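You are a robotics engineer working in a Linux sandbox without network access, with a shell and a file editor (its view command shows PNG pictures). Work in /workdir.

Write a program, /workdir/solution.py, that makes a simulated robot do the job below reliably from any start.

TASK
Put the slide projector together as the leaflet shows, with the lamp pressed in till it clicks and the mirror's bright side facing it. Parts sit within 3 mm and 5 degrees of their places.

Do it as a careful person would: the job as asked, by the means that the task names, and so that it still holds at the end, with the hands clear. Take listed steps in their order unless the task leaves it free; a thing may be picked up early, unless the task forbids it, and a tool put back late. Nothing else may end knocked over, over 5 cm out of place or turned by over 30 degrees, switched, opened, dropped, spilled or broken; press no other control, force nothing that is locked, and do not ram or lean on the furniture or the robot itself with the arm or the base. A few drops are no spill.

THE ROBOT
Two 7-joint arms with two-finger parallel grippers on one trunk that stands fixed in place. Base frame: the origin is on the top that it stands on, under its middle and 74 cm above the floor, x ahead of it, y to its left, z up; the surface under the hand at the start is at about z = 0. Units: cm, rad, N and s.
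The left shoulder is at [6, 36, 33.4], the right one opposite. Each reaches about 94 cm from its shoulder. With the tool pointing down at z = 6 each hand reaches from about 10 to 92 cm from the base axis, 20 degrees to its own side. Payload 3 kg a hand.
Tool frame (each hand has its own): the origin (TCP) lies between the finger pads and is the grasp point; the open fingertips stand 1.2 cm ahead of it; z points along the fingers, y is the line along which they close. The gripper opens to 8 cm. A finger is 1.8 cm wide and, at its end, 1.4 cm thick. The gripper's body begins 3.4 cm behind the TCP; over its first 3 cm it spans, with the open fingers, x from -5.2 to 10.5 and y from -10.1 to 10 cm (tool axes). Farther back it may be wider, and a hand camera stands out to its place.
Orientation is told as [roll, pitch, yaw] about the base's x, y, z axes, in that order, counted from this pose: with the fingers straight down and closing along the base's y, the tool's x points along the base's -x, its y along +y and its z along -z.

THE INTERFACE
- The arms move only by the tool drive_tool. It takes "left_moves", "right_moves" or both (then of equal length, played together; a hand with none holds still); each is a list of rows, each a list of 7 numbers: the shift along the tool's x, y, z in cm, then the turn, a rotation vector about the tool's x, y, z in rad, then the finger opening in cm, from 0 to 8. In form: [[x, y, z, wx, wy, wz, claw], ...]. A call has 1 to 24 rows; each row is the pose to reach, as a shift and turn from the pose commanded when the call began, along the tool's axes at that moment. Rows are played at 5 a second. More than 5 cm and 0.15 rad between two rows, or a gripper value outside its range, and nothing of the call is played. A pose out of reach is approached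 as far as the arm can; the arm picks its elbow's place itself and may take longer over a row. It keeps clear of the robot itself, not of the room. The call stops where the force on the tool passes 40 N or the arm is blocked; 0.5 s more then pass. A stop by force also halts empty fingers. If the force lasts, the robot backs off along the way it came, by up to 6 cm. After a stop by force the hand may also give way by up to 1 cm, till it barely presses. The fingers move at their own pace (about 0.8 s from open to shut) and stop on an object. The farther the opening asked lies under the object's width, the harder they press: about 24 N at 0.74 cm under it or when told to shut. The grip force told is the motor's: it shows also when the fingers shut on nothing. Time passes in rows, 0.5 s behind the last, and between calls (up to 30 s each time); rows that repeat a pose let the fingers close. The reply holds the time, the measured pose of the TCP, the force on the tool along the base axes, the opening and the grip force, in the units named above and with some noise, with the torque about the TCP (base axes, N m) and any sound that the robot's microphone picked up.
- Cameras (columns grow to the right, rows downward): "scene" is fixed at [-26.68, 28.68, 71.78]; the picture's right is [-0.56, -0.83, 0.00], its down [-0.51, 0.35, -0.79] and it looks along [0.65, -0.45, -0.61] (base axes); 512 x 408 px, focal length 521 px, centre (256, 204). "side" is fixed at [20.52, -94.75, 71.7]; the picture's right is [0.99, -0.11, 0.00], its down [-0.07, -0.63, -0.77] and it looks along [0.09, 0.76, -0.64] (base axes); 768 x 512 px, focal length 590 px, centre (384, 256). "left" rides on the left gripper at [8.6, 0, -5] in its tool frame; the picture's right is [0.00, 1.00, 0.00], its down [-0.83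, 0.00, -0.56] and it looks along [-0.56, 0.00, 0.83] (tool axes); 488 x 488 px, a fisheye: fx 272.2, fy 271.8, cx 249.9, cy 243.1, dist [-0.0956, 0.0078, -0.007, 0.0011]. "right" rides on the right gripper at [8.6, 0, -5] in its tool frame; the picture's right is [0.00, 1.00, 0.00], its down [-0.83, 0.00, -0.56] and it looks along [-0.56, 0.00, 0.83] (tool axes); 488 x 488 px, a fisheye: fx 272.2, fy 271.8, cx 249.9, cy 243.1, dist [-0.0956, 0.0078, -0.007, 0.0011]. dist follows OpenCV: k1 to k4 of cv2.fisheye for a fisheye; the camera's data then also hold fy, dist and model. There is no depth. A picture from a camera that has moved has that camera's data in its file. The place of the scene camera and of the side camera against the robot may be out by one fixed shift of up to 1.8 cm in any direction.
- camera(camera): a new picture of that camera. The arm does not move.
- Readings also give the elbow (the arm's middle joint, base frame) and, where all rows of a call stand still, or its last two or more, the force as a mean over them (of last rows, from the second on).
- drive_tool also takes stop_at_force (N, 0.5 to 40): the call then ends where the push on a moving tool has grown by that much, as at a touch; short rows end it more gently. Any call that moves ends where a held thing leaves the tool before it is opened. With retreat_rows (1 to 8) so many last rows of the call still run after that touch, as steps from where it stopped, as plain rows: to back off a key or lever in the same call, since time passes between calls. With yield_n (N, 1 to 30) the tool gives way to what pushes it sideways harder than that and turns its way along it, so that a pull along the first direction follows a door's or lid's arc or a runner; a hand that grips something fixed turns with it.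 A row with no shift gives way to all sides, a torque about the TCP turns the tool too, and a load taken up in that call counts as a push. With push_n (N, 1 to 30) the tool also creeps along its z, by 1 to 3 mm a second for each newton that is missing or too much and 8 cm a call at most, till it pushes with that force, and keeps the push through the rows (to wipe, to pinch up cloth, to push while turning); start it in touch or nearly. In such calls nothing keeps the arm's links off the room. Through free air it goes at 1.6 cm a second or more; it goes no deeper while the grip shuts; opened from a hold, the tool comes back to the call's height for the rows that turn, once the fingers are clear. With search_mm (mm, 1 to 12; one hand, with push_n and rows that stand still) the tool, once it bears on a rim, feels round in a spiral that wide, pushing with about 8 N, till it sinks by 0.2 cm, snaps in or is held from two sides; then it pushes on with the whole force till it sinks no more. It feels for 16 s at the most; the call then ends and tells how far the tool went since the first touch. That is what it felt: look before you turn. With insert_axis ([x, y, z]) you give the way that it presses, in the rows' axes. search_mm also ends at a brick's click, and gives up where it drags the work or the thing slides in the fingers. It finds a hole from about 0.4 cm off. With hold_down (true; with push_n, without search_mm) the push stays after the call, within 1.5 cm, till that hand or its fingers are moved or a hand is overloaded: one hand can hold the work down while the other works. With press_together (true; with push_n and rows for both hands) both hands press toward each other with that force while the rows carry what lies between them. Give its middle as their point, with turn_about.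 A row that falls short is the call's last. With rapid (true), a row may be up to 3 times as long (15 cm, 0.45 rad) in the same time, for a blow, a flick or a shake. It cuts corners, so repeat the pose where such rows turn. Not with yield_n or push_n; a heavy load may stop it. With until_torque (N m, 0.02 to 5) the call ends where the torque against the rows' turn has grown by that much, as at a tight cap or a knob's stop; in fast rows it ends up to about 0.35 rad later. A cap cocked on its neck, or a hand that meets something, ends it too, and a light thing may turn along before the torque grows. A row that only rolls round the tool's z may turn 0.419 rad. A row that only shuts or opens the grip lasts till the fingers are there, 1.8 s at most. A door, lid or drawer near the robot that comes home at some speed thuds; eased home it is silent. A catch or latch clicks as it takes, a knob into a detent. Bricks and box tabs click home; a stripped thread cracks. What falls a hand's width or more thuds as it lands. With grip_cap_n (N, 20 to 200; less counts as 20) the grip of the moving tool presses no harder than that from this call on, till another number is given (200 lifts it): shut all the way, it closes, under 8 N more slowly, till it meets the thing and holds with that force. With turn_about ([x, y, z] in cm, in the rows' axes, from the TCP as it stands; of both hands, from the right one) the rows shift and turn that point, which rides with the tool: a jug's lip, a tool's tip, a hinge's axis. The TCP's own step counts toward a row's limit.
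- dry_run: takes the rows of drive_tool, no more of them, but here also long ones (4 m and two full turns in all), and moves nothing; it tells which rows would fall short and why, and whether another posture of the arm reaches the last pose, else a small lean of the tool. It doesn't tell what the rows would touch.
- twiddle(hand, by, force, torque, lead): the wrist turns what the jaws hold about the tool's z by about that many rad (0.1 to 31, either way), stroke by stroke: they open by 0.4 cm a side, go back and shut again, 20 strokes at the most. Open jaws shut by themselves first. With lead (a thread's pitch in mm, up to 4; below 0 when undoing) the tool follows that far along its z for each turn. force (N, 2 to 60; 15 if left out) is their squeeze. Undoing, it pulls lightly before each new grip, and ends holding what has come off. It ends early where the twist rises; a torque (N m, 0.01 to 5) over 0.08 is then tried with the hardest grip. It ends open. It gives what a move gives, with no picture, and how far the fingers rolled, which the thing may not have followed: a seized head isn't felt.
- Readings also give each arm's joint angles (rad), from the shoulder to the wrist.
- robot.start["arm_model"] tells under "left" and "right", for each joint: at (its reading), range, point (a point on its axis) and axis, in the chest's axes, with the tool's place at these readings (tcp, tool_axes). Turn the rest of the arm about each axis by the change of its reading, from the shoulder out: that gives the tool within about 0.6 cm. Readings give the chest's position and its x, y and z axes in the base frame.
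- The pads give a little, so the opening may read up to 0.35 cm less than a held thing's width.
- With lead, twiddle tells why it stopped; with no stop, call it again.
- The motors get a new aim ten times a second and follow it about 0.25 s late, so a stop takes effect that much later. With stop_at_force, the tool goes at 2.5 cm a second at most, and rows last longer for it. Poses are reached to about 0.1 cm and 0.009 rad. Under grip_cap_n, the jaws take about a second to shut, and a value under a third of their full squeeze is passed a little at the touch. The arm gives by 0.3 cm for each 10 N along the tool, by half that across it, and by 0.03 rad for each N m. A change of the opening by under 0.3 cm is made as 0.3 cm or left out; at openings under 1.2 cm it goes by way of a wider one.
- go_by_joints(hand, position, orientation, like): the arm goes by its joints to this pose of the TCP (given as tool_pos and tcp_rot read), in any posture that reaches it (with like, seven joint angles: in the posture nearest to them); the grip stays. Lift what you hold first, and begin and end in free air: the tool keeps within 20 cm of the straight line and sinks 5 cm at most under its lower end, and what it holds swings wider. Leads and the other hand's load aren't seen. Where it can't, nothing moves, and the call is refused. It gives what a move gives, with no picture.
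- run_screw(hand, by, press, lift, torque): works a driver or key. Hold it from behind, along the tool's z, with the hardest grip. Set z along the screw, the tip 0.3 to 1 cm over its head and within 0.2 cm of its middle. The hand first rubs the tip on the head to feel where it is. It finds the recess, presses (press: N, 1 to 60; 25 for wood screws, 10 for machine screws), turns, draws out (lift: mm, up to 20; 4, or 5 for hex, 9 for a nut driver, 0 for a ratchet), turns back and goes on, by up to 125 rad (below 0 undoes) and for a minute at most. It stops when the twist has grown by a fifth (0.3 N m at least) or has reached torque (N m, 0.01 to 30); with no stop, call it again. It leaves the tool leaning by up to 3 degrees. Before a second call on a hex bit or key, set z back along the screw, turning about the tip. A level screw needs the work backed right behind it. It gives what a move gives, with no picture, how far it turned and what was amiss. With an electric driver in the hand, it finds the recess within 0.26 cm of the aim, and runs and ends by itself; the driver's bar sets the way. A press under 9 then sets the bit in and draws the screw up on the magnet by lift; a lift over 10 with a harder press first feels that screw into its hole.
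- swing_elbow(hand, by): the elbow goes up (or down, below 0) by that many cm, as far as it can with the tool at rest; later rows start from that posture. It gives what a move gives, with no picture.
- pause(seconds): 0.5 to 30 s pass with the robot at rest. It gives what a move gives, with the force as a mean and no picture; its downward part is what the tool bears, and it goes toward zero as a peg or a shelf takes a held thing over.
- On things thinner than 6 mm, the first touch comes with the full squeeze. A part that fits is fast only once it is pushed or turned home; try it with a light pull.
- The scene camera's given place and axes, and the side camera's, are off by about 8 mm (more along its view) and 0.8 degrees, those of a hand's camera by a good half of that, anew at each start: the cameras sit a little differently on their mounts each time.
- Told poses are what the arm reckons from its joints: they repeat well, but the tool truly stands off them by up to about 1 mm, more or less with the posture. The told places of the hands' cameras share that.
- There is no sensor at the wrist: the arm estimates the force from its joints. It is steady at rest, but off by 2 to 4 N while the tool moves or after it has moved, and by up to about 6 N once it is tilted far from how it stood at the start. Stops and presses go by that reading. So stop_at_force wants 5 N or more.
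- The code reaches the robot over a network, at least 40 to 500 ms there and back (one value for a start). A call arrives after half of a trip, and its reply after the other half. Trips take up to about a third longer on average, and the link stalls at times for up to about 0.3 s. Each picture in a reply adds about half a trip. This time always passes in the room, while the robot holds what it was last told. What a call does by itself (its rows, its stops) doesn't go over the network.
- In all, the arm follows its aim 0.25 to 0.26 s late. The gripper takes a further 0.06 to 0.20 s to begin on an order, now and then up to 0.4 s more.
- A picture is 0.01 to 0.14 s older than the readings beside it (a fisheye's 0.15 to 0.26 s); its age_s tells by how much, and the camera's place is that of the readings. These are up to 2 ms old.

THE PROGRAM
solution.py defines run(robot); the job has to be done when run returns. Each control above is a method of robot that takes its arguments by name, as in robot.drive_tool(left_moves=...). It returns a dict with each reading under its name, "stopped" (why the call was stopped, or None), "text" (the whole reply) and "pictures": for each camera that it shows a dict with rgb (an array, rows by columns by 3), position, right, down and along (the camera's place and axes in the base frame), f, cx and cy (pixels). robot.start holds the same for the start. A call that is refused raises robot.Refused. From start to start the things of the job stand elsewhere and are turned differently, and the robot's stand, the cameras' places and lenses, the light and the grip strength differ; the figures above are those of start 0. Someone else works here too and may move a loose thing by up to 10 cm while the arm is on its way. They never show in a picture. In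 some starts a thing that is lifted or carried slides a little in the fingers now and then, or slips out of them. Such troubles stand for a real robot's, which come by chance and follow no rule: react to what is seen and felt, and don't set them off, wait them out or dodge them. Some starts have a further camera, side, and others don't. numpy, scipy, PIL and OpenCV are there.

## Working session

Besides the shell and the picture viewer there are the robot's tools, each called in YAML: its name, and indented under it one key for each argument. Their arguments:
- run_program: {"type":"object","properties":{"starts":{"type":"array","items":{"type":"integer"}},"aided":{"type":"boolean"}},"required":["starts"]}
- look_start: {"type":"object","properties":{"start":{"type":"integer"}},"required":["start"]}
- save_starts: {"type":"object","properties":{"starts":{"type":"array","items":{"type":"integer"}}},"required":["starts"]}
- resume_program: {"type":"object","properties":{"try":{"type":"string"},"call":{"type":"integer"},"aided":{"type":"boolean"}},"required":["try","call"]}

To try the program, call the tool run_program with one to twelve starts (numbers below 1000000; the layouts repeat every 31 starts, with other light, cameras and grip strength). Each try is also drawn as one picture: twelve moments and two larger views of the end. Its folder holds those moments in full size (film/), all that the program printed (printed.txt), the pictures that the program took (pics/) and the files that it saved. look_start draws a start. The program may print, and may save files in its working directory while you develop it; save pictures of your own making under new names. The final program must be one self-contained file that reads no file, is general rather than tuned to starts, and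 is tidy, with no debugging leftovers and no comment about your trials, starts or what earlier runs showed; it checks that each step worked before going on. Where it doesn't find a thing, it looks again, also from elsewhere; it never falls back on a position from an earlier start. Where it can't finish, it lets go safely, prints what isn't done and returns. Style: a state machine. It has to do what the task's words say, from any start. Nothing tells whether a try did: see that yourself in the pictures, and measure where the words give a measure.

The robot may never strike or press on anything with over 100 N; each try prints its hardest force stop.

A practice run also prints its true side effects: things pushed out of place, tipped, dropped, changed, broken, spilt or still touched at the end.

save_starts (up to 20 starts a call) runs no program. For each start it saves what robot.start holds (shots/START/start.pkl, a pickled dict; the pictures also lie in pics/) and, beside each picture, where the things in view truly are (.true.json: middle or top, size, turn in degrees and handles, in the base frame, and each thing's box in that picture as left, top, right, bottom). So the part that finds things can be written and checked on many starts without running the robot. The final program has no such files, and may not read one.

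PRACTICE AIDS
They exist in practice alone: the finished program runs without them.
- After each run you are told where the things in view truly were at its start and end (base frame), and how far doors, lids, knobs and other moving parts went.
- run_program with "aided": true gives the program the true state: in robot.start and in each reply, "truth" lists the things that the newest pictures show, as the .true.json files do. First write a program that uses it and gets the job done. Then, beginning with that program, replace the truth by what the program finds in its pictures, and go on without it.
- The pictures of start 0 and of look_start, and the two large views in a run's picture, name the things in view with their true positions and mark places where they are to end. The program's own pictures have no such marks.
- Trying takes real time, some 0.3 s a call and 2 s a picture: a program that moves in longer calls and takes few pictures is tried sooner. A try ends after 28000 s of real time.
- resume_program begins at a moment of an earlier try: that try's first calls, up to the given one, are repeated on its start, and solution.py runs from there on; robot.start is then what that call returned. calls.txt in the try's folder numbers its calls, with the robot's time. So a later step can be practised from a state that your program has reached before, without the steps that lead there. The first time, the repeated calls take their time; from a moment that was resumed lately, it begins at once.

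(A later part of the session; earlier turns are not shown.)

View /workdir/view/sheet.png

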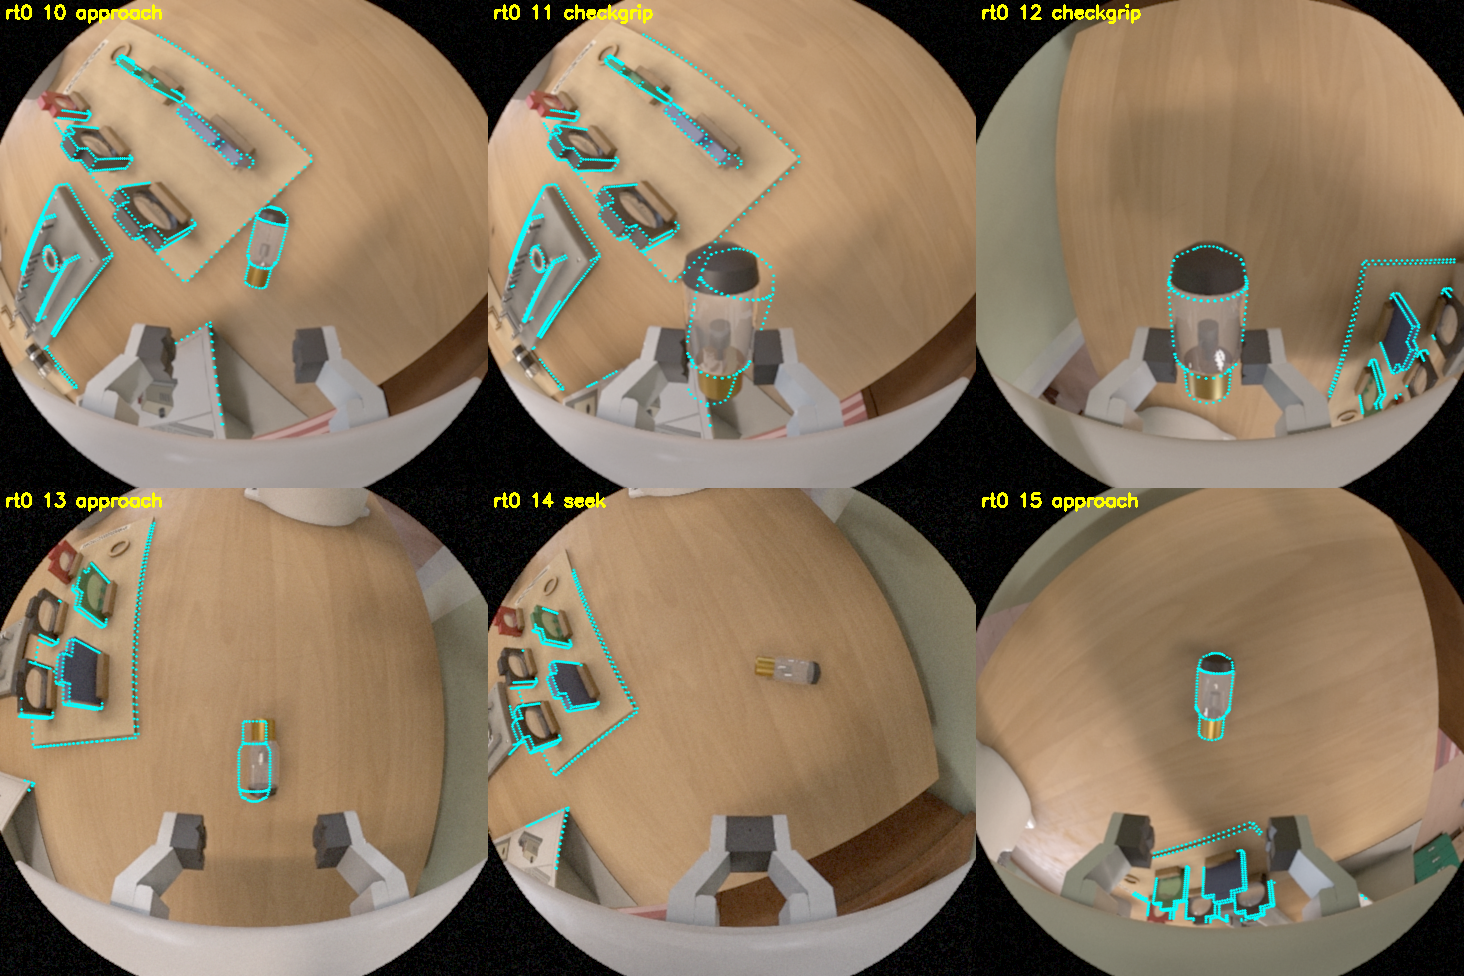

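```bash
cd /workdir && ls && wc -l src/*.py && cat src/00_head.py src/10_kin.py
```

```text
ba.py
base.py
c1.py
c2.py
c3.py
c4.py
c5.py
c6.py
c7.py
cal0_left.npy
cal0_left2.npy
cal0_right.npy
cam.py
data.py
dev.py
exp1.py
exp2.py
exp3.py
exp4.py
exp5.py
expbase.py
fit.pkl
fitlab.py
kin0.py
lay.pkl
lay.py
lg.sh
lib.py
ls_true.py
mk.sh
mounts.pkl
o0.txt
o1.txt
p1.py
p2.py
p3.py
pics
rp.py
runs
sheet.py
shots
solution.py
src
src_old1
st.py
st2.py
start0
sv.py
t1.py
t10.py
t11.py
t12.py
t2.py
t3.py
t4.py
t5.py
t6.py
t7.py
t8.py
t9.py
tail.py
tints.pkl
tints2.pkl
top.py
tp.py
view
xs.py
  159 src/00_head.py
  123 src/10_kin.py
  362 src/20_vision.py
  196 src/25_things.py
  108 src/28_scene.py
  252 src/30_arm.py
  119 src/35_plan.py
  421 src/40_job.py
 1740 total
"""Assemble the slide projector with two 7-joint arms (units: cm, rad, N)."""
import collections
import contextlib
import dataclasses
import heapq
import itertools
import math

import cv2
import numpy as np
from scipy import ndimage
from scipy.spatial.transform import Rotation

EX, EY, EZ = np.eye(3)


# --------------------------------------------------------------------------
# Geometry: poses are 4 x 4 matrices in the base frame
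# --------------------------------------------------------------------------

def unit(v):
    v = np.asarray(v, float)
    return v / (np.linalg.norm(v, axis=-1, keepdims=True) + 1e-12)


def pose(position=(0, 0, 0), rotation=None):
    T = np.eye(4)
    T[:3, 3] = position
    if rotation is not None:
        T[:3, :3] = rotation
    return T


def shift(x=0.0, y=0.0, z=0.0):
    return pose((x, y, z))


def turn(axis, angle):
    return pose(rotation=Rotation.from_rotvec(unit(axis) * angle).as_matrix())


def twist(x):
    """Pose from a shift and a rotation vector."""
    return pose(x[:3], Rotation.from_rotvec(x[3:6]).as_matrix())


def untwist(T):
    return np.r_[T[:3, 3], Rotation.from_matrix(T[:3, :3]).as_rotvec()]


def inv(T):
    return pose(-T[:3, 3] @ T[:3, :3], T[:3, :3].T)


def apply(T, points):
    return np.asarray(points, float) @ T[:3, :3].T + T[:3, 3]


def frame(position, z, x_hint):
    """Pose with this z axis, and its x axis as near to x_hint as can be."""
    z = unit(z)
    y = unit(np.cross(z, x_hint))
    return pose(position, np.column_stack([np.cross(y, z), y, z]))


def between(A, B, s):
    """The pose at fraction s of the straight way from A to B."""
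    return A @ twist(s * untwist(inv(A) @ B))


def gap(A, B):
    """Distance and angle between two poses."""
    x = untwist(inv(A) @ B)
    return np.linalg.norm(x[:3]), np.linalg.norm(x[3:])


def heading(v):
    return math.atan2(v[1], v[0])


def flat(x, y, z, yaw):
    return shift(x, y, z) @ turn(EZ, yaw)


def boxes(*spans):
    """Boxes from (x0, x1, y0, y1, z0, z1): their poses and their half sizes."""
    spans = np.array(spans, float).reshape(-1, 3, 2)
    return (np.array([pose(c) for c in spans.mean(2)]).reshape(-1, 4, 4),
            np.abs(spans[..., 1] - spans[..., 0]) / 2)


def moved(T, solid):
    return T @ solid[0], solid[1]


def joined(solids):
    solids = [boxes()] + list(solids)
    return np.concatenate([s[0] for s in solids]), np.concatenate([s[1] for s in solids])


def in_frames(points, frames):
    """Each point in each of the frames."""
    axes = frames[:, :3, :3]
    local = points @ axes.transpose(1, 0, 2).reshape(3, -1) - np.einsum('bi,bij->bj', frames[:, :3, 3], axes).ravel()
    return local.reshape(*points.shape[:-1], len(frames), 3)


def point_gaps(points, solid):
    """Distance of each point from the nearest box, negative inside."""
    d = np.abs(in_frames(points, solid[0])) - solid[1]
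    return (np.linalg.norm(np.maximum(d, 0), axis=-1) + np.minimum(d.max(-1), 0)).min(-1)


def box_gaps(poses, solid, obstacles, far=4.0):
    """Least gap (up to far) between a solid at each pose and the obstacles."""
    A = poses[:, None] @ solid[0]
    B, half_b = obstacles
    local = in_frames(A[..., :3, 3], B)
    rough = np.linalg.norm(np.maximum(np.abs(local) - half_b, 0), axis=-1)
    n, a, b = np.nonzero(rough - np.linalg.norm(solid[1], axis=1)[:, None] < far)
    gaps = np.full(len(poses), float(far))
    if len(n):
        R = B[b, :3, :3].transpose(0, 2, 1) @ A[n, a, :3, :3]
        t, ha, hb, size = local[n, a, b], solid[1][a], half_b[b], np.abs(R)
        best = np.maximum(
            (np.abs(t) - hb - np.einsum('kij,kj->ki', size, ha)).max(1),
            (np.abs(np.einsum('ki,kij->kj', t, R)) - ha - np.einsum('ki,kij->kj', hb, size)).max(1))
        for i, j in itertools.product(range(3), repeat=2):
            i1, i2, j1, j2 = (i + 1) % 3, (i + 2) % 3, (j + 1) % 3, (j + 2) % 3
            apart = (np.abs(t[:, i2] * R[:, i1, j] - t[:, i1] * R[:, i2, j])
                     - hb[:, i1] * size[:, i2, j] - hb[:, i2] * size[:, i1, j]
                     - ha[:, j1] * size[:, i, j2] - ha[:, j2] * size[:, i, j1])
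            length = np.hypot(R[:, i1, j], R[:, i2, j])
            best = np.maximum(best, np.where(length > 0.02, apart / (length + 1e-9), -np.inf))
        np.minimum.at(gaps, n, best)
    return gaps


def cheapest(options, weigh, estimate, patience):
    """The (cost, result) of least cost among (cost, item) options, or None.

    weigh(item) gives (further cost, result) or None; estimate(item) is a quick guess at that
    further cost. Once there is a result, only so many more items are weighed.
    """
    queue = [(cost, k, cost, item, False) for k, (cost, item) in enumerate(options) if cost < math.inf]
    heapq.heapify(queue)
    best = None
    while queue and patience > 0 and queue[0][0] < (best[0] if best else math.inf):
        _, k, cost, item, estimated = heapq.heappop(queue)
        if not estimated:
            heapq.heappush(queue, (cost + estimate(item), k, cost, item, True))
            continue
        outcome = weigh(item)
        if outcome and (best is None or cost + outcome[0] < best[0]):
            best = cost + outcome[0], outcome[1]
        patience -= best is not None
    return best


# --------------------------------------------------------------------------
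# The robot's body
# --------------------------------------------------------------------------

TOOL_DOWN = pose(rotation=np.diag([-1.0, 1.0, -1.0]))
HAND_CAMERA = frame((8.6, 0, -5), (-0.5603, 0, 0.8283), EY)

# Per joint: link length, offset along the joint, twist (modified Denavit-Hartenberg).
LINKS = [(0, 0, 0), (0, 0, -90), (0, 31.6, 90), (8.25, 0, 90), (-8.25, 38.4, -90), (0, 0, 90), (8.8, 20.7, 90)]
JOINT_ZERO = np.array([0, 0, 0, 0, 0, math.pi, math.pi])

# Balls that cover the arm: link, centre in the link's frame, radius.
ARM_BALLS = np.array([
    (0, 0, 0, -30, 6.8), (0, 0, 0, -24, 6.2),
    (0, 0, 0, -18, 6.2), (0, 0, 0, -12, 6.2), (0, 0, -3, -5, 6.2), (0, 0, -7, 0, 6.2),
    (1, 0, 0, 7, 6.2), (1, 0, -6, 3, 6.2), (1, 0, -12, 0, 6.2), (1, 0, -18, 0, 6.2),
    (2, 1, 1, -7, 6.2), (2, 8.25, 5.5, 0, 6), (3, 0, 0, 5.5, 6), (3, -7, 6, 1, 6),
    (3, -8.25, 11, 0, 6), (4, 0, 0, -22, 6), (4, 0, 5, -17, 4.5), (4, 0, 8, -12, 3.6),
    (4, 0, 9, -7, 3.6), (4, 0, 8, 0, 5.2), (4, 0, 3, 0, 5.2), (5, 0, 0, 0.5, 5.2),
    (5, 8.8, 3.5, 0, 5), (5, 8.8, -1.5, 0, 5), (6, 0, 0, -14, 4.8)])


def hand_solid(opening):
    """The gripper in the tool frame: fingertips, fingers, body, brackets and camera."""
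    w = opening / 2
    fingers = [(-0.9, 0.9, s * w, s * (w + 1.45), -0.9, 1.2) for s in (-1, 1)]
    fingers += [(-1.05, 1.05, s * (w + 0.5), s * (w + 2.0), -1.9, -0.9) for s in (-1, 1)]
    fingers += [(-1.1, 1.1, s * (w + 1.0), s * (w + 2.65), -3.4, -1.9) for s in (-1, 1)]
    body = boxes((-2.1, 2.1, -10.2, 10.2, -7, -3.4), (-3.2, 3.2, -10.4, 10.2, -12.5, -7),
                 (-5.3, -2, -1.9, 1.9, -8.2, -4.3), (3, 8.5, -1, 1, -10, -6),
                 (-4.4, 4.4, -4.4, 9.2, -16, -11.5))
    camera = moved(HAND_CAMERA, boxes((-2, 2, -1.8, 1.8, -3, 0.5)))
    return joined([boxes(*fingers), body, camera])


class Chain:
    """Kinematics of one arm; the methods take stacks of joint vectors."""

    def __init__(self, side, start):
        model = start['arm_model'][side]
        mirror = -1 if side == 'left' else 1
        self.sign = np.array([mirror, 1, mirror, -1, mirror, -1, mirror])
        self.shoulder = np.add(start['chest position'], model['point'][0])
        self.low, self.high = np.array(model['range']).T

    def links(self, q):
        angles = np.asarray(q, float) * self.sign + JOINT_ZERO
        T, frames = pose(self.shoulder), []
        for k, (a, d, alpha) in enumerate(LINKS):
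            spin = np.tile(np.eye(4), angles.shape[:-1] + (1, 1))
            spin[..., 0, 0] = spin[..., 1, 1] = np.cos(angles[..., k])
            spin[..., 1, 0] = np.sin(angles[..., k])
            spin[..., 0, 1] = -spin[..., 1, 0]
            ca, sa = math.cos(math.radians(alpha)), math.sin(math.radians(alpha))
            T = T @ np.array([[1, 0, 0, a], [0, ca, -sa, -sa * d], [0, sa, ca, ca * d], [0, 0, 0, 1]]) @ spin
            frames.append(T)
        return np.stack(frames, -3)

    def tool(self, q):
        return self.links(q)[..., 6, :, :]

    def balls(self, q):
        F = self.links(q)[..., ARM_BALLS[:, 0].astype(int), :, :]
        return np.einsum('...bij,bj->...bi', F[..., :3, :3], ARM_BALLS[:, 1:4]) + F[..., :3, 3]

    def slack(self, q):
        """How far the joints are from their limits."""
        return np.minimum(q - self.low, self.high - q).min(-1)

    def postures(self, T, samples=200):
        """Joint vectors that reach the tool pose, sampled along the last joint."""
        last = np.linspace(self.low[6] + 0.1, self.high[6] - 0.1, samples)
        angle = np.tile(last * self.sign[6] + math.pi, 2)[:, None]
        branch = np.repeat([1.0, -1.0], samples)[:, None]
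        x, y, z, p = T[:3].T
        x6 = np.cos(angle) * x - np.sin(angle) * y
        z6 = np.sin(angle) * x + np.cos(angle) * y
        back = self.shoulder - (p - 20.7 * z - 8.8 * x6)
        span = np.linalg.norm(back, axis=1, keepdims=True)
        upper, fore = math.hypot(31.6, 8.25), math.hypot(38.4, 8.25)
        with np.errstate(invalid='ignore'):
            inner = np.arccos((upper ** 2 + fore ** 2 - span ** 2) / (2 * upper * fore))
            lean = np.arccos((fore ** 2 + span ** 2 - upper ** 2) / (2 * fore * span)) + math.atan2(8.25, 38.4)
            a, b = (back * x6).sum(1, keepdims=True), -(back @ z)[:, None]
            sixth = np.arctan2(a, b) + branch * np.arccos(-span * np.cos(lean) / np.hypot(a, b))
        fourth = math.pi + math.atan2(8.25, 31.6) + math.atan2(8.25, 38.4) - inner
        z5 = np.sin(sixth) * x6 - np.cos(sixth) * z
        z4 = unit(np.cross(back, z5))
        x4 = np.cross(z5, z4)
        fifth = np.arctan2((z6 * x4).sum(1), (z6 * z4).sum(1))
        x3 = np.cos(fourth) * x4 + np.sin(fourth) * z5
        z3 = np.cos(fourth) * z5 - np.sin(fourth) * x4
        found = []
        for s in (1, -1):
            first = np.arctan2(s * z3[:, 1], s * z3[:, 0])
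            z2 = np.stack([-np.sin(first), np.cos(first), 0 * first], 1)
            third = np.arctan2((z2 * x3).sum(1), -(z2 * z4).sum(1))
            found.append(np.column_stack([first, s * np.arccos(np.clip(z3[:, 2], -1, 1)), third,
                                          -fourth, fifth, sixth, angle]))
        q = (np.concatenate(found) - JOINT_ZERO) * self.sign
        middle = (self.low + self.high) / 2
        q = (q[np.isfinite(q).all(1)] - middle + math.pi) % math.tau - math.pi + middle
        return q[self.slack(q) > 0]

    def follow(self, q, poses):
        """Joint vectors along the tool's straight way through the poses, with the least joint motion."""
        path, begin = [], self.tool(q)
        for end in poses:
            distance, angle = gap(begin, end)
            count = max(1, math.ceil(max(distance / 1.5, angle / 0.1)))
            for k in range(1, count + 1):
                goal = between(begin, end, k / count)
                for _ in range(2):
                    F = self.links(q)
                    axes = F[:, :3, 2] * self.sign[:, None]
                    J = np.vstack([np.cross(axes, F[6, :3, 3] - F[:, :3, 3]).T / 30, axes.T])
                    error = np.r_[(goal - F[6])[:3, 3] / 30, untwist(goal @ inv(F[6]))[3:]]
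                    q = q + J.T @ np.linalg.solve(J @ J.T + 1e-4 * np.eye(6), error)
                path.append(q)
            begin = end
        return np.array(path) if gap(self.tool(q), begin)[0] < 0.1 else None
```

```bash
cd /workdir && cat src/20_vision.py
```

```text
# --------------------------------------------------------------------------
# Seeing: coloured shapes are matched to the pictures of the hand cameras
# --------------------------------------------------------------------------

# Per shade: mean and spread of redness, yellowness and brightness (all logarithmic), against the table's wood.
COLOURS = {
    'table': [((0.005, 0.02, -0.15), (0.022, 0.05, 0.4))],
    'board': [((-0.05, -0.055, 0.05), (0.016, 0.04, 0.4))],
    'cream': [((-0.075, -0.19, 0.2), (0.02, 0.05, 0.35))],
    'brass': [((-0.25, 0.6, -0.45), (0.1, 0.28, 0.45))],
    'grey': [((-0.05, -0.32, 0.05), (0.035, 0.055, 0.4))],
    'black': [((-0.015, -0.3, -1.05), (0.04, 0.1, 0.4)), ((0.0, -0.08, -1.55), (0.045, 0.13, 0.3))],
    'red': [((0.8, -0.1, -0.6), (0.2, 0.13, 0.45))],
    'green': [((-0.75, 0.08, -0.6), (0.22, 0.11, 0.4))],
    'blue': [((-0.05, -0.85, -0.62), (0.08, 0.14, 0.4))],
}
ANY = len(COLOURS)
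WOOD = (0.1, 0.44, 4.65)


def block(colour, x0, x1, y0, y1, z0, z1, bevel=0.0):
    corners = lambda b, z: [(x0 + b, y0 + b, z), (x1 - b, y0 + b, z), (x1 - b, y1 - b, z), (x0 + b, y1 - b, z)]
    return colour, np.array([corners(0, z0), corners(bevel, z1)], float)


def drum(colour, z0, z1, r0, r1=None, at=np.eye(4)):
    angles = np.arange(20) * math.tau / 20
    ring = lambda r, z: np.column_stack([r * np.cos(angles), r * np.sin(angles), np.full(20, z)])
    return colour, apply(at, [ring(r0 * 1.006, z0), ring((r1 or r0) * 1.006, z1)])


class Hull:
    """Convex pieces, each bounded by planes, for casting rays at."""

    def __init__(self, normals, offsets, firsts):
        self.normals, self.offsets, self.firsts = normals, offsets, firsts

    @classmethod
    def around(cls, solid):
        frames, half = solid
        axes = frames[:, :3, :3].transpose(0, 2, 1)
        normals = np.concatenate([axes, -axes], 1)
        offsets = np.einsum('bij,bj->bi', normals, frames[:, :3, 3]) + np.tile(half, 2)
        return cls(normals.reshape(-1, 3), offsets.ravel(), np.arange(len(half)) * 6)

    def cast(self, eye, rays):
        """The distance to the first hit of each ray (inf for none) and the plane that is hit."""
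        slope = rays @ self.normals.T
        reach = (self.offsets - self.normals @ eye) / np.where(np.abs(slope) < 1e-9, 1e-9, slope)
        entering = np.where(slope < -1e-9, reach, -np.inf)
        enter = np.maximum.reduceat(entering, self.firsts, axis=1)
        leave = np.minimum.reduceat(np.where(slope < -1e-9, np.inf, reach), self.firsts, axis=1)
        depth = np.where((enter < leave) & (enter > 0), enter, np.inf).min(1)
        return depth, (entering == depth[:, None]).argmax(1)


class Shape(Hull):
    """What a thing looks like: coloured pieces, with points on their faces, their edges and in a halo around."""

    def __init__(self, *pieces, step=0.35, halo_below=math.inf):
        normals, offsets, firsts, colours, triangles, edges = [], [], [], [], [], []
        for colour, (lower, upper) in pieces:
            first, n = len(normals), len(lower)
            firsts.append(first)
            faces = [np.array([lower[k], lower[(k + 1) % n], upper[(k + 1) % n], upper[k]]) for k in range(n)]
            for face in faces + [lower[::-1], upper]:
                triangles += [(len(normals), face[0], face[k], face[k + 1]) for k in range(1, len(face) - 1)]
                normals.append(unit(np.cross(face[1] - face[0], face[2] - face[1])))
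                offsets.append(normals[-1] @ face[0])
                colours.append(list(COLOURS).index(colour) if colour else ANY)
            for k, (a, b, c, d) in enumerate(faces if colour else []):
                for p, q, other in ((a, b, n), (d, c, n + 1), (b, c, (k + 1) % n)):
                    count = max(1, round(np.linalg.norm(q - p) / step))
                    edges += [(p + (q - p) * (i + 0.5) / count, unit(q - p), normals[first + k],
                               normals[first + other], [colours[-1]] * 3) for i in range(count)]
        super().__init__(np.array(normals), np.array(offsets), np.array(firsts))
        self.colours = np.array(colours)
        *self.edges, hues = np.array(edges).transpose(1, 0, 2)
        self.corners = np.concatenate([piece[1].reshape(-1, 3) for piece in pieces])
        self.spots = self.sprinkle(triangles)
        points, _, first, second = self.edges
        outward = unit(first + second)
        outermost = (outward @ self.corners.T).max(1) < (points * outward).sum(1) + 0.3
        pick = np.random.default_rng(0).permutation(np.flatnonzero(outermost & (points[:, 2] < halo_below)))
        self.halo = (points + 1.8 * step * outward)[pick], first[pick], second[pick], hues[pick, 0].astype(int)

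    def sprinkle(self, triangles, count=4000):
        """Points, normals and colours on the outer faces; small patches get more than their share."""
        random = np.random.default_rng(0)
        plane, a, b, c = (np.array(column) for column in zip(*triangles))
        area = np.linalg.norm(np.cross(b - a, c - a), axis=1)
        weight = area / np.sqrt(np.bincount(self.colours[plane], area))[self.colours[plane]]
        pick = random.choice(len(area), count, p=weight / weight.sum())
        points = np.einsum('ni,inj->nj', random.dirichlet([1.6] * 3, count), np.array([a, b, c])[:, pick])
        plane = plane[pick]
        outside = (points + 0.02 * self.normals[plane]) @ self.normals.T - self.offsets
        keep = (np.maximum.reduceat(outside, self.firsts, axis=1).min(1) > 0) & (self.colours[plane] != ANY)
        return points[keep], self.normals[plane[keep]], self.colours[plane[keep]]


class View:
    """A fisheye picture from a hand's camera, with the colour of each pixel judged."""

    def __init__(self, arm, picture):
        self.arm, self.tool = arm, arm.tool
        left, _, right = np.linalg.svd(np.column_stack([picture[k] for k in ('right', 'down', 'along')]))
        self.told = pose(picture['position'], left @ right)
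        self.focal = np.array([picture['f'], picture['fy']])
        self.centre = np.array([picture['cx'], picture['cy']])
        self.angles = np.linspace(0, 1.2, 300)
        self.radii = self.angles * np.polyval([*picture['dist'][::-1], 1], self.angles ** 2)
        self.rgb = picture['rgb'].astype(np.float32)
        self.size = np.array(self.rgb.shape[1::-1])
        self.robot = Hull.around(arm.in_sight())
        self.judge_colours()

    def judge_colours(self):
        light = np.log(cv2.GaussianBlur(self.rgb, (0, 0), 0.7) + 3)
        tint = light @ np.array([[1, 0, 1 / 3], [-1.5, 1, 1 / 3], [0.5, -1, 1 / 3]], np.float32)
        wood = tint[(np.abs(tint - WOOD) < (0.06, 0.15, 1.1)).all(2)]
        if len(wood) > 5000:
            self.arm.wood = np.median(wood, axis=0)
        self.tint = tint - self.arm.wood
        odds = [sum((1 + (((self.tint - mean) / spread) ** 2).sum(2) / 6) ** -4.5 / np.prod(spread)
                    for mean, spread in shades) for shades in COLOURS.values()]
        odds = np.dstack(odds + [np.full(tint.shape[:2], 0.05)])
        self.chance = (odds / odds.sum(2, keepdims=True)).astype(np.float32)

    @property
    def pose(self):
        return self.told @ self.arm.mount

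    def pixels(self, points):
        """Pixel places of points given in the camera's frame."""
        across = np.hypot(points[..., 0], points[..., 1]) + 1e-9
        radius = np.interp(np.arctan2(across, points[..., 2]), self.angles, self.radii)
        return points[..., :2] * (radius / across)[..., None] * self.focal + self.centre

    def rays(self, pixels):
        """Directions of pixels in the camera's frame."""
        xy = (pixels - self.centre) / self.focal
        angle = np.interp(np.linalg.norm(xy, axis=-1), self.radii, self.angles)[..., None]
        return np.concatenate([unit(xy) * np.sin(angle), np.cos(angle)], -1)

    def shows(self, pixels):
        return (np.linalg.norm(pixels - self.centre, axis=-1) < 0.475 * self.size.min())

    def open_depth(self, pixels, others):
        """How far the pixels can see before the robot or another thing is in the way."""
        C = self.pose
        rays = self.rays(pixels) @ C[:3, :3].T
        depth = self.robot.cast(C[:3, 3], rays)[0]
        for thing in others:
            shape, into = thing.kind.shape, inv(thing.pose)
            eye, turned = apply(into, C[:3, 3]), rays @ into[:3, :3].T
            near = np.linalg.norm(np.cross(turned, eye), axis=1) < np.linalg.norm(shape.corners, axis=1).max()
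            depth[near] = np.minimum(depth[near], shape.cast(eye, turned[near])[0])
        return np.where(self.shows(pixels), depth, 0)

    def shows_well(self, thing, others, within=27):
        """Whether a thing is near, and mostly in sight."""
        local = apply(inv(self.pose) @ thing.pose, thing.kind.shape.spots[0][:60])
        distance = np.linalg.norm(local, axis=1)
        return distance.mean() < within and np.mean(self.open_depth(self.pixels(local), others) > distance) > 0.7

    def depth_map(self, others, cell=6):
        grid = np.stack(np.meshgrid(*(np.arange(cell / 2, size + cell, cell) for size in self.size)), -1)
        depth = self.open_depth(grid.reshape(-1, 2), others).reshape(grid.shape[:2])
        return np.repeat(np.repeat(depth, cell, 0), cell, 1)

    def likeness(self, shape, poses, count, depth):
        """For each pose: the shape's colour and all that is in sight, on its faces and just around it."""
        into = inv(self.pose) @ poses
        turned = into[:, :3, :3].transpose(0, 2, 1)
        sums = []
        for points, *normals, colours in ([part[:count] for part in group] for group in (shape.spots, shape.halo)):
            points = points @ turned + into[:, None, :3, 3]
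            distance = np.linalg.norm(points, axis=-1)
            facing = [-np.einsum('nki,nki->nk', normal @ turned, points) / distance for normal in normals]
            weight = np.maximum(facing[0], 0) if len(facing) == 1 else facing[0] * facing[1] < 0.05
            x, y = np.moveaxis(np.clip(self.pixels(points) + 0.5, 0, self.size - 1).astype(int), -1, 0)
            weight = weight * (distance < depth[y, x] + 0.7)
            sums += [(weight * self.chance[y, x, colours]).sum(1), weight.sum(1)]
        return np.array(sums)

    def outline(self, shape, T, others):
        """The shape's edges in sight: points, their pixels, directions across, colours on both sides."""
        into = inv(self.pose) @ T
        eye = inv(into)[:3, 3]
        points, along, first, second = shape.edges
        front = [((eye - points) * normal).sum(1) > 0 for normal in (first, second)]
        keep = (front[0] != front[1]) | front[0] & ((first * second).sum(1) < 0.9)
        points, along = points[keep], along[keep]
        distance = np.linalg.norm(points - eye, axis=1)
        pixels = self.pixels(apply(into, points))
        along = self.pixels(apply(into, points + 0.01 * along)) - pixels
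        across = unit(along)[:, ::-1] * (1, -1)
        keep = shape.cast(eye, unit(points - eye))[0] > distance - 0.12
        keep &= np.linalg.norm(along, axis=1) * distance > 0.004 * self.focal[0]
        points, pixels, across, distance = points[keep], pixels[keep], across[keep], distance[keep]
        sides, keep = [], True
        for side in (-1, 1):
            depth, plane = shape.cast(eye, self.rays(pixels + 1.2 * side * across) @ into[:3, :3])
            sides.append((np.minimum(depth, 1e3), np.where(depth < 1e3, shape.colours[plane], -1), plane))
            keep &= self.open_depth(pixels + 2 * side * across, others) > distance - 0.5
        (depth_a, colour_a, plane_a), (depth_b, colour_b, plane_b) = sides
        crease = (shape.normals[plane_a] * shape.normals[plane_b]).sum(1) < 0.3
        keep &= (colour_a != colour_b) | (np.abs(depth_a - depth_b) > 1) | crease & (depth_a < 1e3)
        keep &= (colour_a != ANY) & (colour_b != ANY)
        return points[keep], pixels[keep], across[keep], np.column_stack([colour_a, colour_b])[keep]

    def find_edges(self, pixels, across, colours, reach):
        """How far from each expected edge the likeliest real one lies, and how clear it is (0 to 1)."""
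        steps = np.arange(-math.ceil(reach) - 3, math.ceil(reach) + 3.1, 0.5)
        line = pixels[:, None] + steps[:, None] * across[:, None]
        beside = across[:, None, ::-1] * (1, -1)
        profile = sum(cv2.remap(self.rgb, (line + k * beside).astype(np.float32), None, cv2.INTER_LINEAR)
                      for k in (-1.5, 0, 1.5)) / 3
        profile = profile @ np.array([[0.5, 2, 0], [0.5, -2, 2], [0.5, 0, -2]]) / (profile.mean((1, 2)) + 25)[:, None, None]
        change = np.linalg.norm(profile[:, 7:-3] - profile[:, 3:-7], axis=2)
        x, y = np.moveaxis(np.clip(line + 0.5, 0, self.size - 1).astype(int), -1, 0)
        fits = np.zeros_like(change)
        for side, colour in zip((1, -1), colours.T):
            chance = ndimage.uniform_filter1d(self.chance[y, x, colour[:, None]], 3)
            fits = np.maximum(fits, side * (chance[:, :-10] - chance[:, 10:]) * (colour >= 0)[:, None])
        fits = np.where((colours[:, 0] == colours[:, 1])[:, None], 0.5, 0.25 + 0.75 * fits)
        clear = (fits * change / (change + 0.12))[:, 1:-1]
        before, peak, after, steps = change[:, :-2], change[:, 1:-1], change[:, 2:], steps[6:-6]
        clear *= (peak >= before) & (peak > after)
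        best = np.arange(len(clear)), np.argmax(clear * np.exp(-0.7 * (steps / reach) ** 2), axis=1)
        lean = (after - before)[best] / ((2 * peak - before - after)[best] + 1e-9)
        return steps[best[1]] + 0.25 * np.clip(lean, -1, 1), clear[best]


def refine(shape, T, views, others, spread, about=None, reaches=(6, 4, 2.5, 1.5), calibrate=False):
    """Fit a pose to the edges in the views; return it and how well it fits (0 to 1).

    spread is how far it may be off in the frame `about`; with calibrate the camera's mount is fitted too.
    """
    about = pose(T[:3, 3]) if about is None else about
    arm, mount = views[0].arm, views[0].arm.mount
    spread = np.r_[spread, [0.4, 0.4, 1.0, 0.008, 0.008, 0.008] if calibrate else []]
    x, quality = np.zeros(len(spread)), 0.0
    place = lambda x: about @ twist(x) @ inv(about) @ T
    for reach in reaches:
        marks = []
        for view in views:
            points, pixels, across, colours = view.outline(shape, place(x), others)
            if len(points) > 5:
                offset, clear = view.find_edges(pixels, across, colours, reach)
                marks.append((view, points, pixels + offset[:, None] * across, across, clear))
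        if not marks:
            return T, 0.0

        def misses(x):
            result = []
            for view, points, found, across, _ in marks:
                camera = view.told @ mount @ twist(x[6:]) if calibrate else view.pose
                result.append(((view.pixels(apply(inv(camera) @ place(x), points)) - found) * across).sum(1))
            return np.concatenate(result)

        clear = np.concatenate([mark[4] for mark in marks])
        miss = misses(x)
        J = np.column_stack([misses(x + step) - miss for step in 1e-4 * np.eye(len(x))]) / 1e-4
        step = np.zeros(len(x))
        for tolerance in np.linspace(reach, 0.35 * reach, 6):
            weight = clear * min(1, 100 / len(clear)) / (1 + ((miss + J @ step) / tolerance) ** 2)
            step = np.linalg.solve((J.T * weight) @ J + np.diag(spread ** -2.0),
                                   -(J.T * weight) @ miss - x / spread ** 2)
        x = x + step
        quality = np.mean(clear / (1 + (miss + J @ step) ** 4))
        if calibrate:
            arm.mount = mount @ twist(x[6:])
    return place(x), quality


class Matcher:
    """Rates poses of a shape by the colours that the views show there."""

    def __init__(self, shape, views, others):
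        self.shape, self.views, self.others = shape, views, others
        self.depths = [view.depth_map(others) for view in views]
        self.random = np.random.default_rng(0)

    def rate(self, poses, count=120):
        rates = []
        for part in np.array_split(poses, 1 + len(poses) * count // 200000):
            right, faces, spilt, around = sum(view.likeness(self.shape, part, count, depth)
                                              for view, depth in zip(self.views, self.depths))
            rates.append(right / (faces + 0.03 * count) * (1 - 0.9 * (spilt + 0.01 * count) / (around + 0.02 * count)))
        return np.concatenate(rates)

    def near_colour(self, points, colour, radius):
        """Which points have that colour near them in each view that shows them."""
        shown, near = 0, 0
        for view, depth in zip(self.views, self.depths):
            away = ndimage.distance_transform_edt(view.chance[..., list(COLOURS).index(colour)] < 0.6)
            local = apply(inv(view.pose), points)
            distance = np.linalg.norm(local, axis=1)
            x, y = np.clip(view.pixels(local), 0, view.size - 1).astype(int).T
            seen = distance < depth[y, x]
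            shown, near = shown + seen, near + seen * (away[y, x] * distance < radius * view.focal[0])
        return near > 0.5 * shown

    def polish(self, T, spread, about=None, rounds=7):
        """Climb from a pose to a better one by ever smaller random steps; nothing sinks into the table."""
        about = pose(T[:3, 3]) if about is None else about
        x = np.zeros(6)
        for k in range(rounds):
            tries = x + self.random.normal(size=(90, 6)) * spread * 0.75 ** k
            poses = np.tile(np.eye(4), (len(tries), 1, 1))
            poses[:, :3, 3], poses[:, :3, :3] = tries[:, :3], Rotation.from_rotvec(tries[:, 3:]).as_matrix()
            poses = about @ poses @ inv(about) @ T
            sunk = -(poses[:, 2, :3] @ self.shape.corners.T).min(1) - poses[:, 2, 3]
            rates = self.rate(poses) - 0.003 * ((tries / spread) ** 2).sum(1) - 0.3 * np.maximum(sunk - 0.1, 0)
            x = tries[np.argsort(-rates)[:9]].mean(0)
        return about @ twist(x) @ inv(about) @ T

    def settle(self, T, spread, about=None, reaches=(5, 3, 2, 1.5)):
        """Fit to the edges; return the pose and its merit from colours and edges together."""
        T, quality = refine(self.shape, T, self.views, self.others, spread, about, reaches)
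        return T, math.sqrt(quality * self.rate(T[None], 400)[0])

    def best_near(self, starts, spread, about=None):
        """The best fit, and its merit, from some poses, each taken as it is and polished."""
        starts = [*starts, *(self.polish(T, spread, about) for T in starts)]
        return max((self.settle(T, spread, about) for T in starts), key=lambda fit: fit[1])

    def vacant(self, poses):
        """Which poses are not taken by another thing."""
        points = self.shape.spots[0][:12] @ poses[:, :3, :3].transpose(0, 2, 1) + poses[:, None, :3, 3]
        taken = joined([boxes((0, 1, 0, 1, -99, -98))] + [thing.solid for thing in self.others])
        return (point_gaps(points, taken) < 0.4).mean(1) < 0.6

    def search(self, kind, rests, area):
        """The best pose, and its merit, of a kind that rests somewhere in the area (x0, x1, y0, y1)."""
        step = 0.25 * kind.girth
        grid = np.stack(np.meshgrid(np.arange(*area[:2], step), np.arange(*area[2:], step), [0.0]), -1).reshape(-1, 3)
        poses = [np.zeros((0, 4, 4))]
        for rest in rests:
            places = grid[self.near_colour(grid + rest[:3, 3], kind.colour, kind.span)]
            turned = np.array([turn(EZ, yaw) @ rest for yaw in np.arange(24) * math.tau / 24])
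            poses.append(np.tile(turned, (len(places), 1, 1)))
            poses[-1][:, :3, 3] += np.repeat(places, 24, axis=0)
        poses = np.concatenate(poses)
        poses = poses[np.argsort(-self.rate(poses, 30))[:3000]]
        poses = poses[self.vacant(poses)][:1500]
        poses = poses[np.argsort(-self.rate(poses))]
        found = []
        for _ in range(12):
            if not len(poses) or len(found) == 6:
                break
            T = self.polish(poses[0], np.array([step, step, *kind.play[:3], 0.2]))
            if self.vacant(T[None])[0]:
                found.append((self.rate(T[None], 400)[0], T))
            alike = np.linalg.norm(poses[:, :3, 3] - poses[0, :3, 3], axis=1) < 2.5 * step
            poses = poses[~(alike & (poses[:, :3, kind.axis] @ poses[0, :3, kind.axis] > 0.8))]
        fits = [self.settle(T, [step, step, *kind.play, 0.2]) for rate, T in found
                if rate >= 0.8 * max(rate for rate, _ in found)]
        return max((fit for fit in fits if self.vacant(fit[0][None])[0]), key=lambda fit: fit[1], default=(None, 0.0))
```

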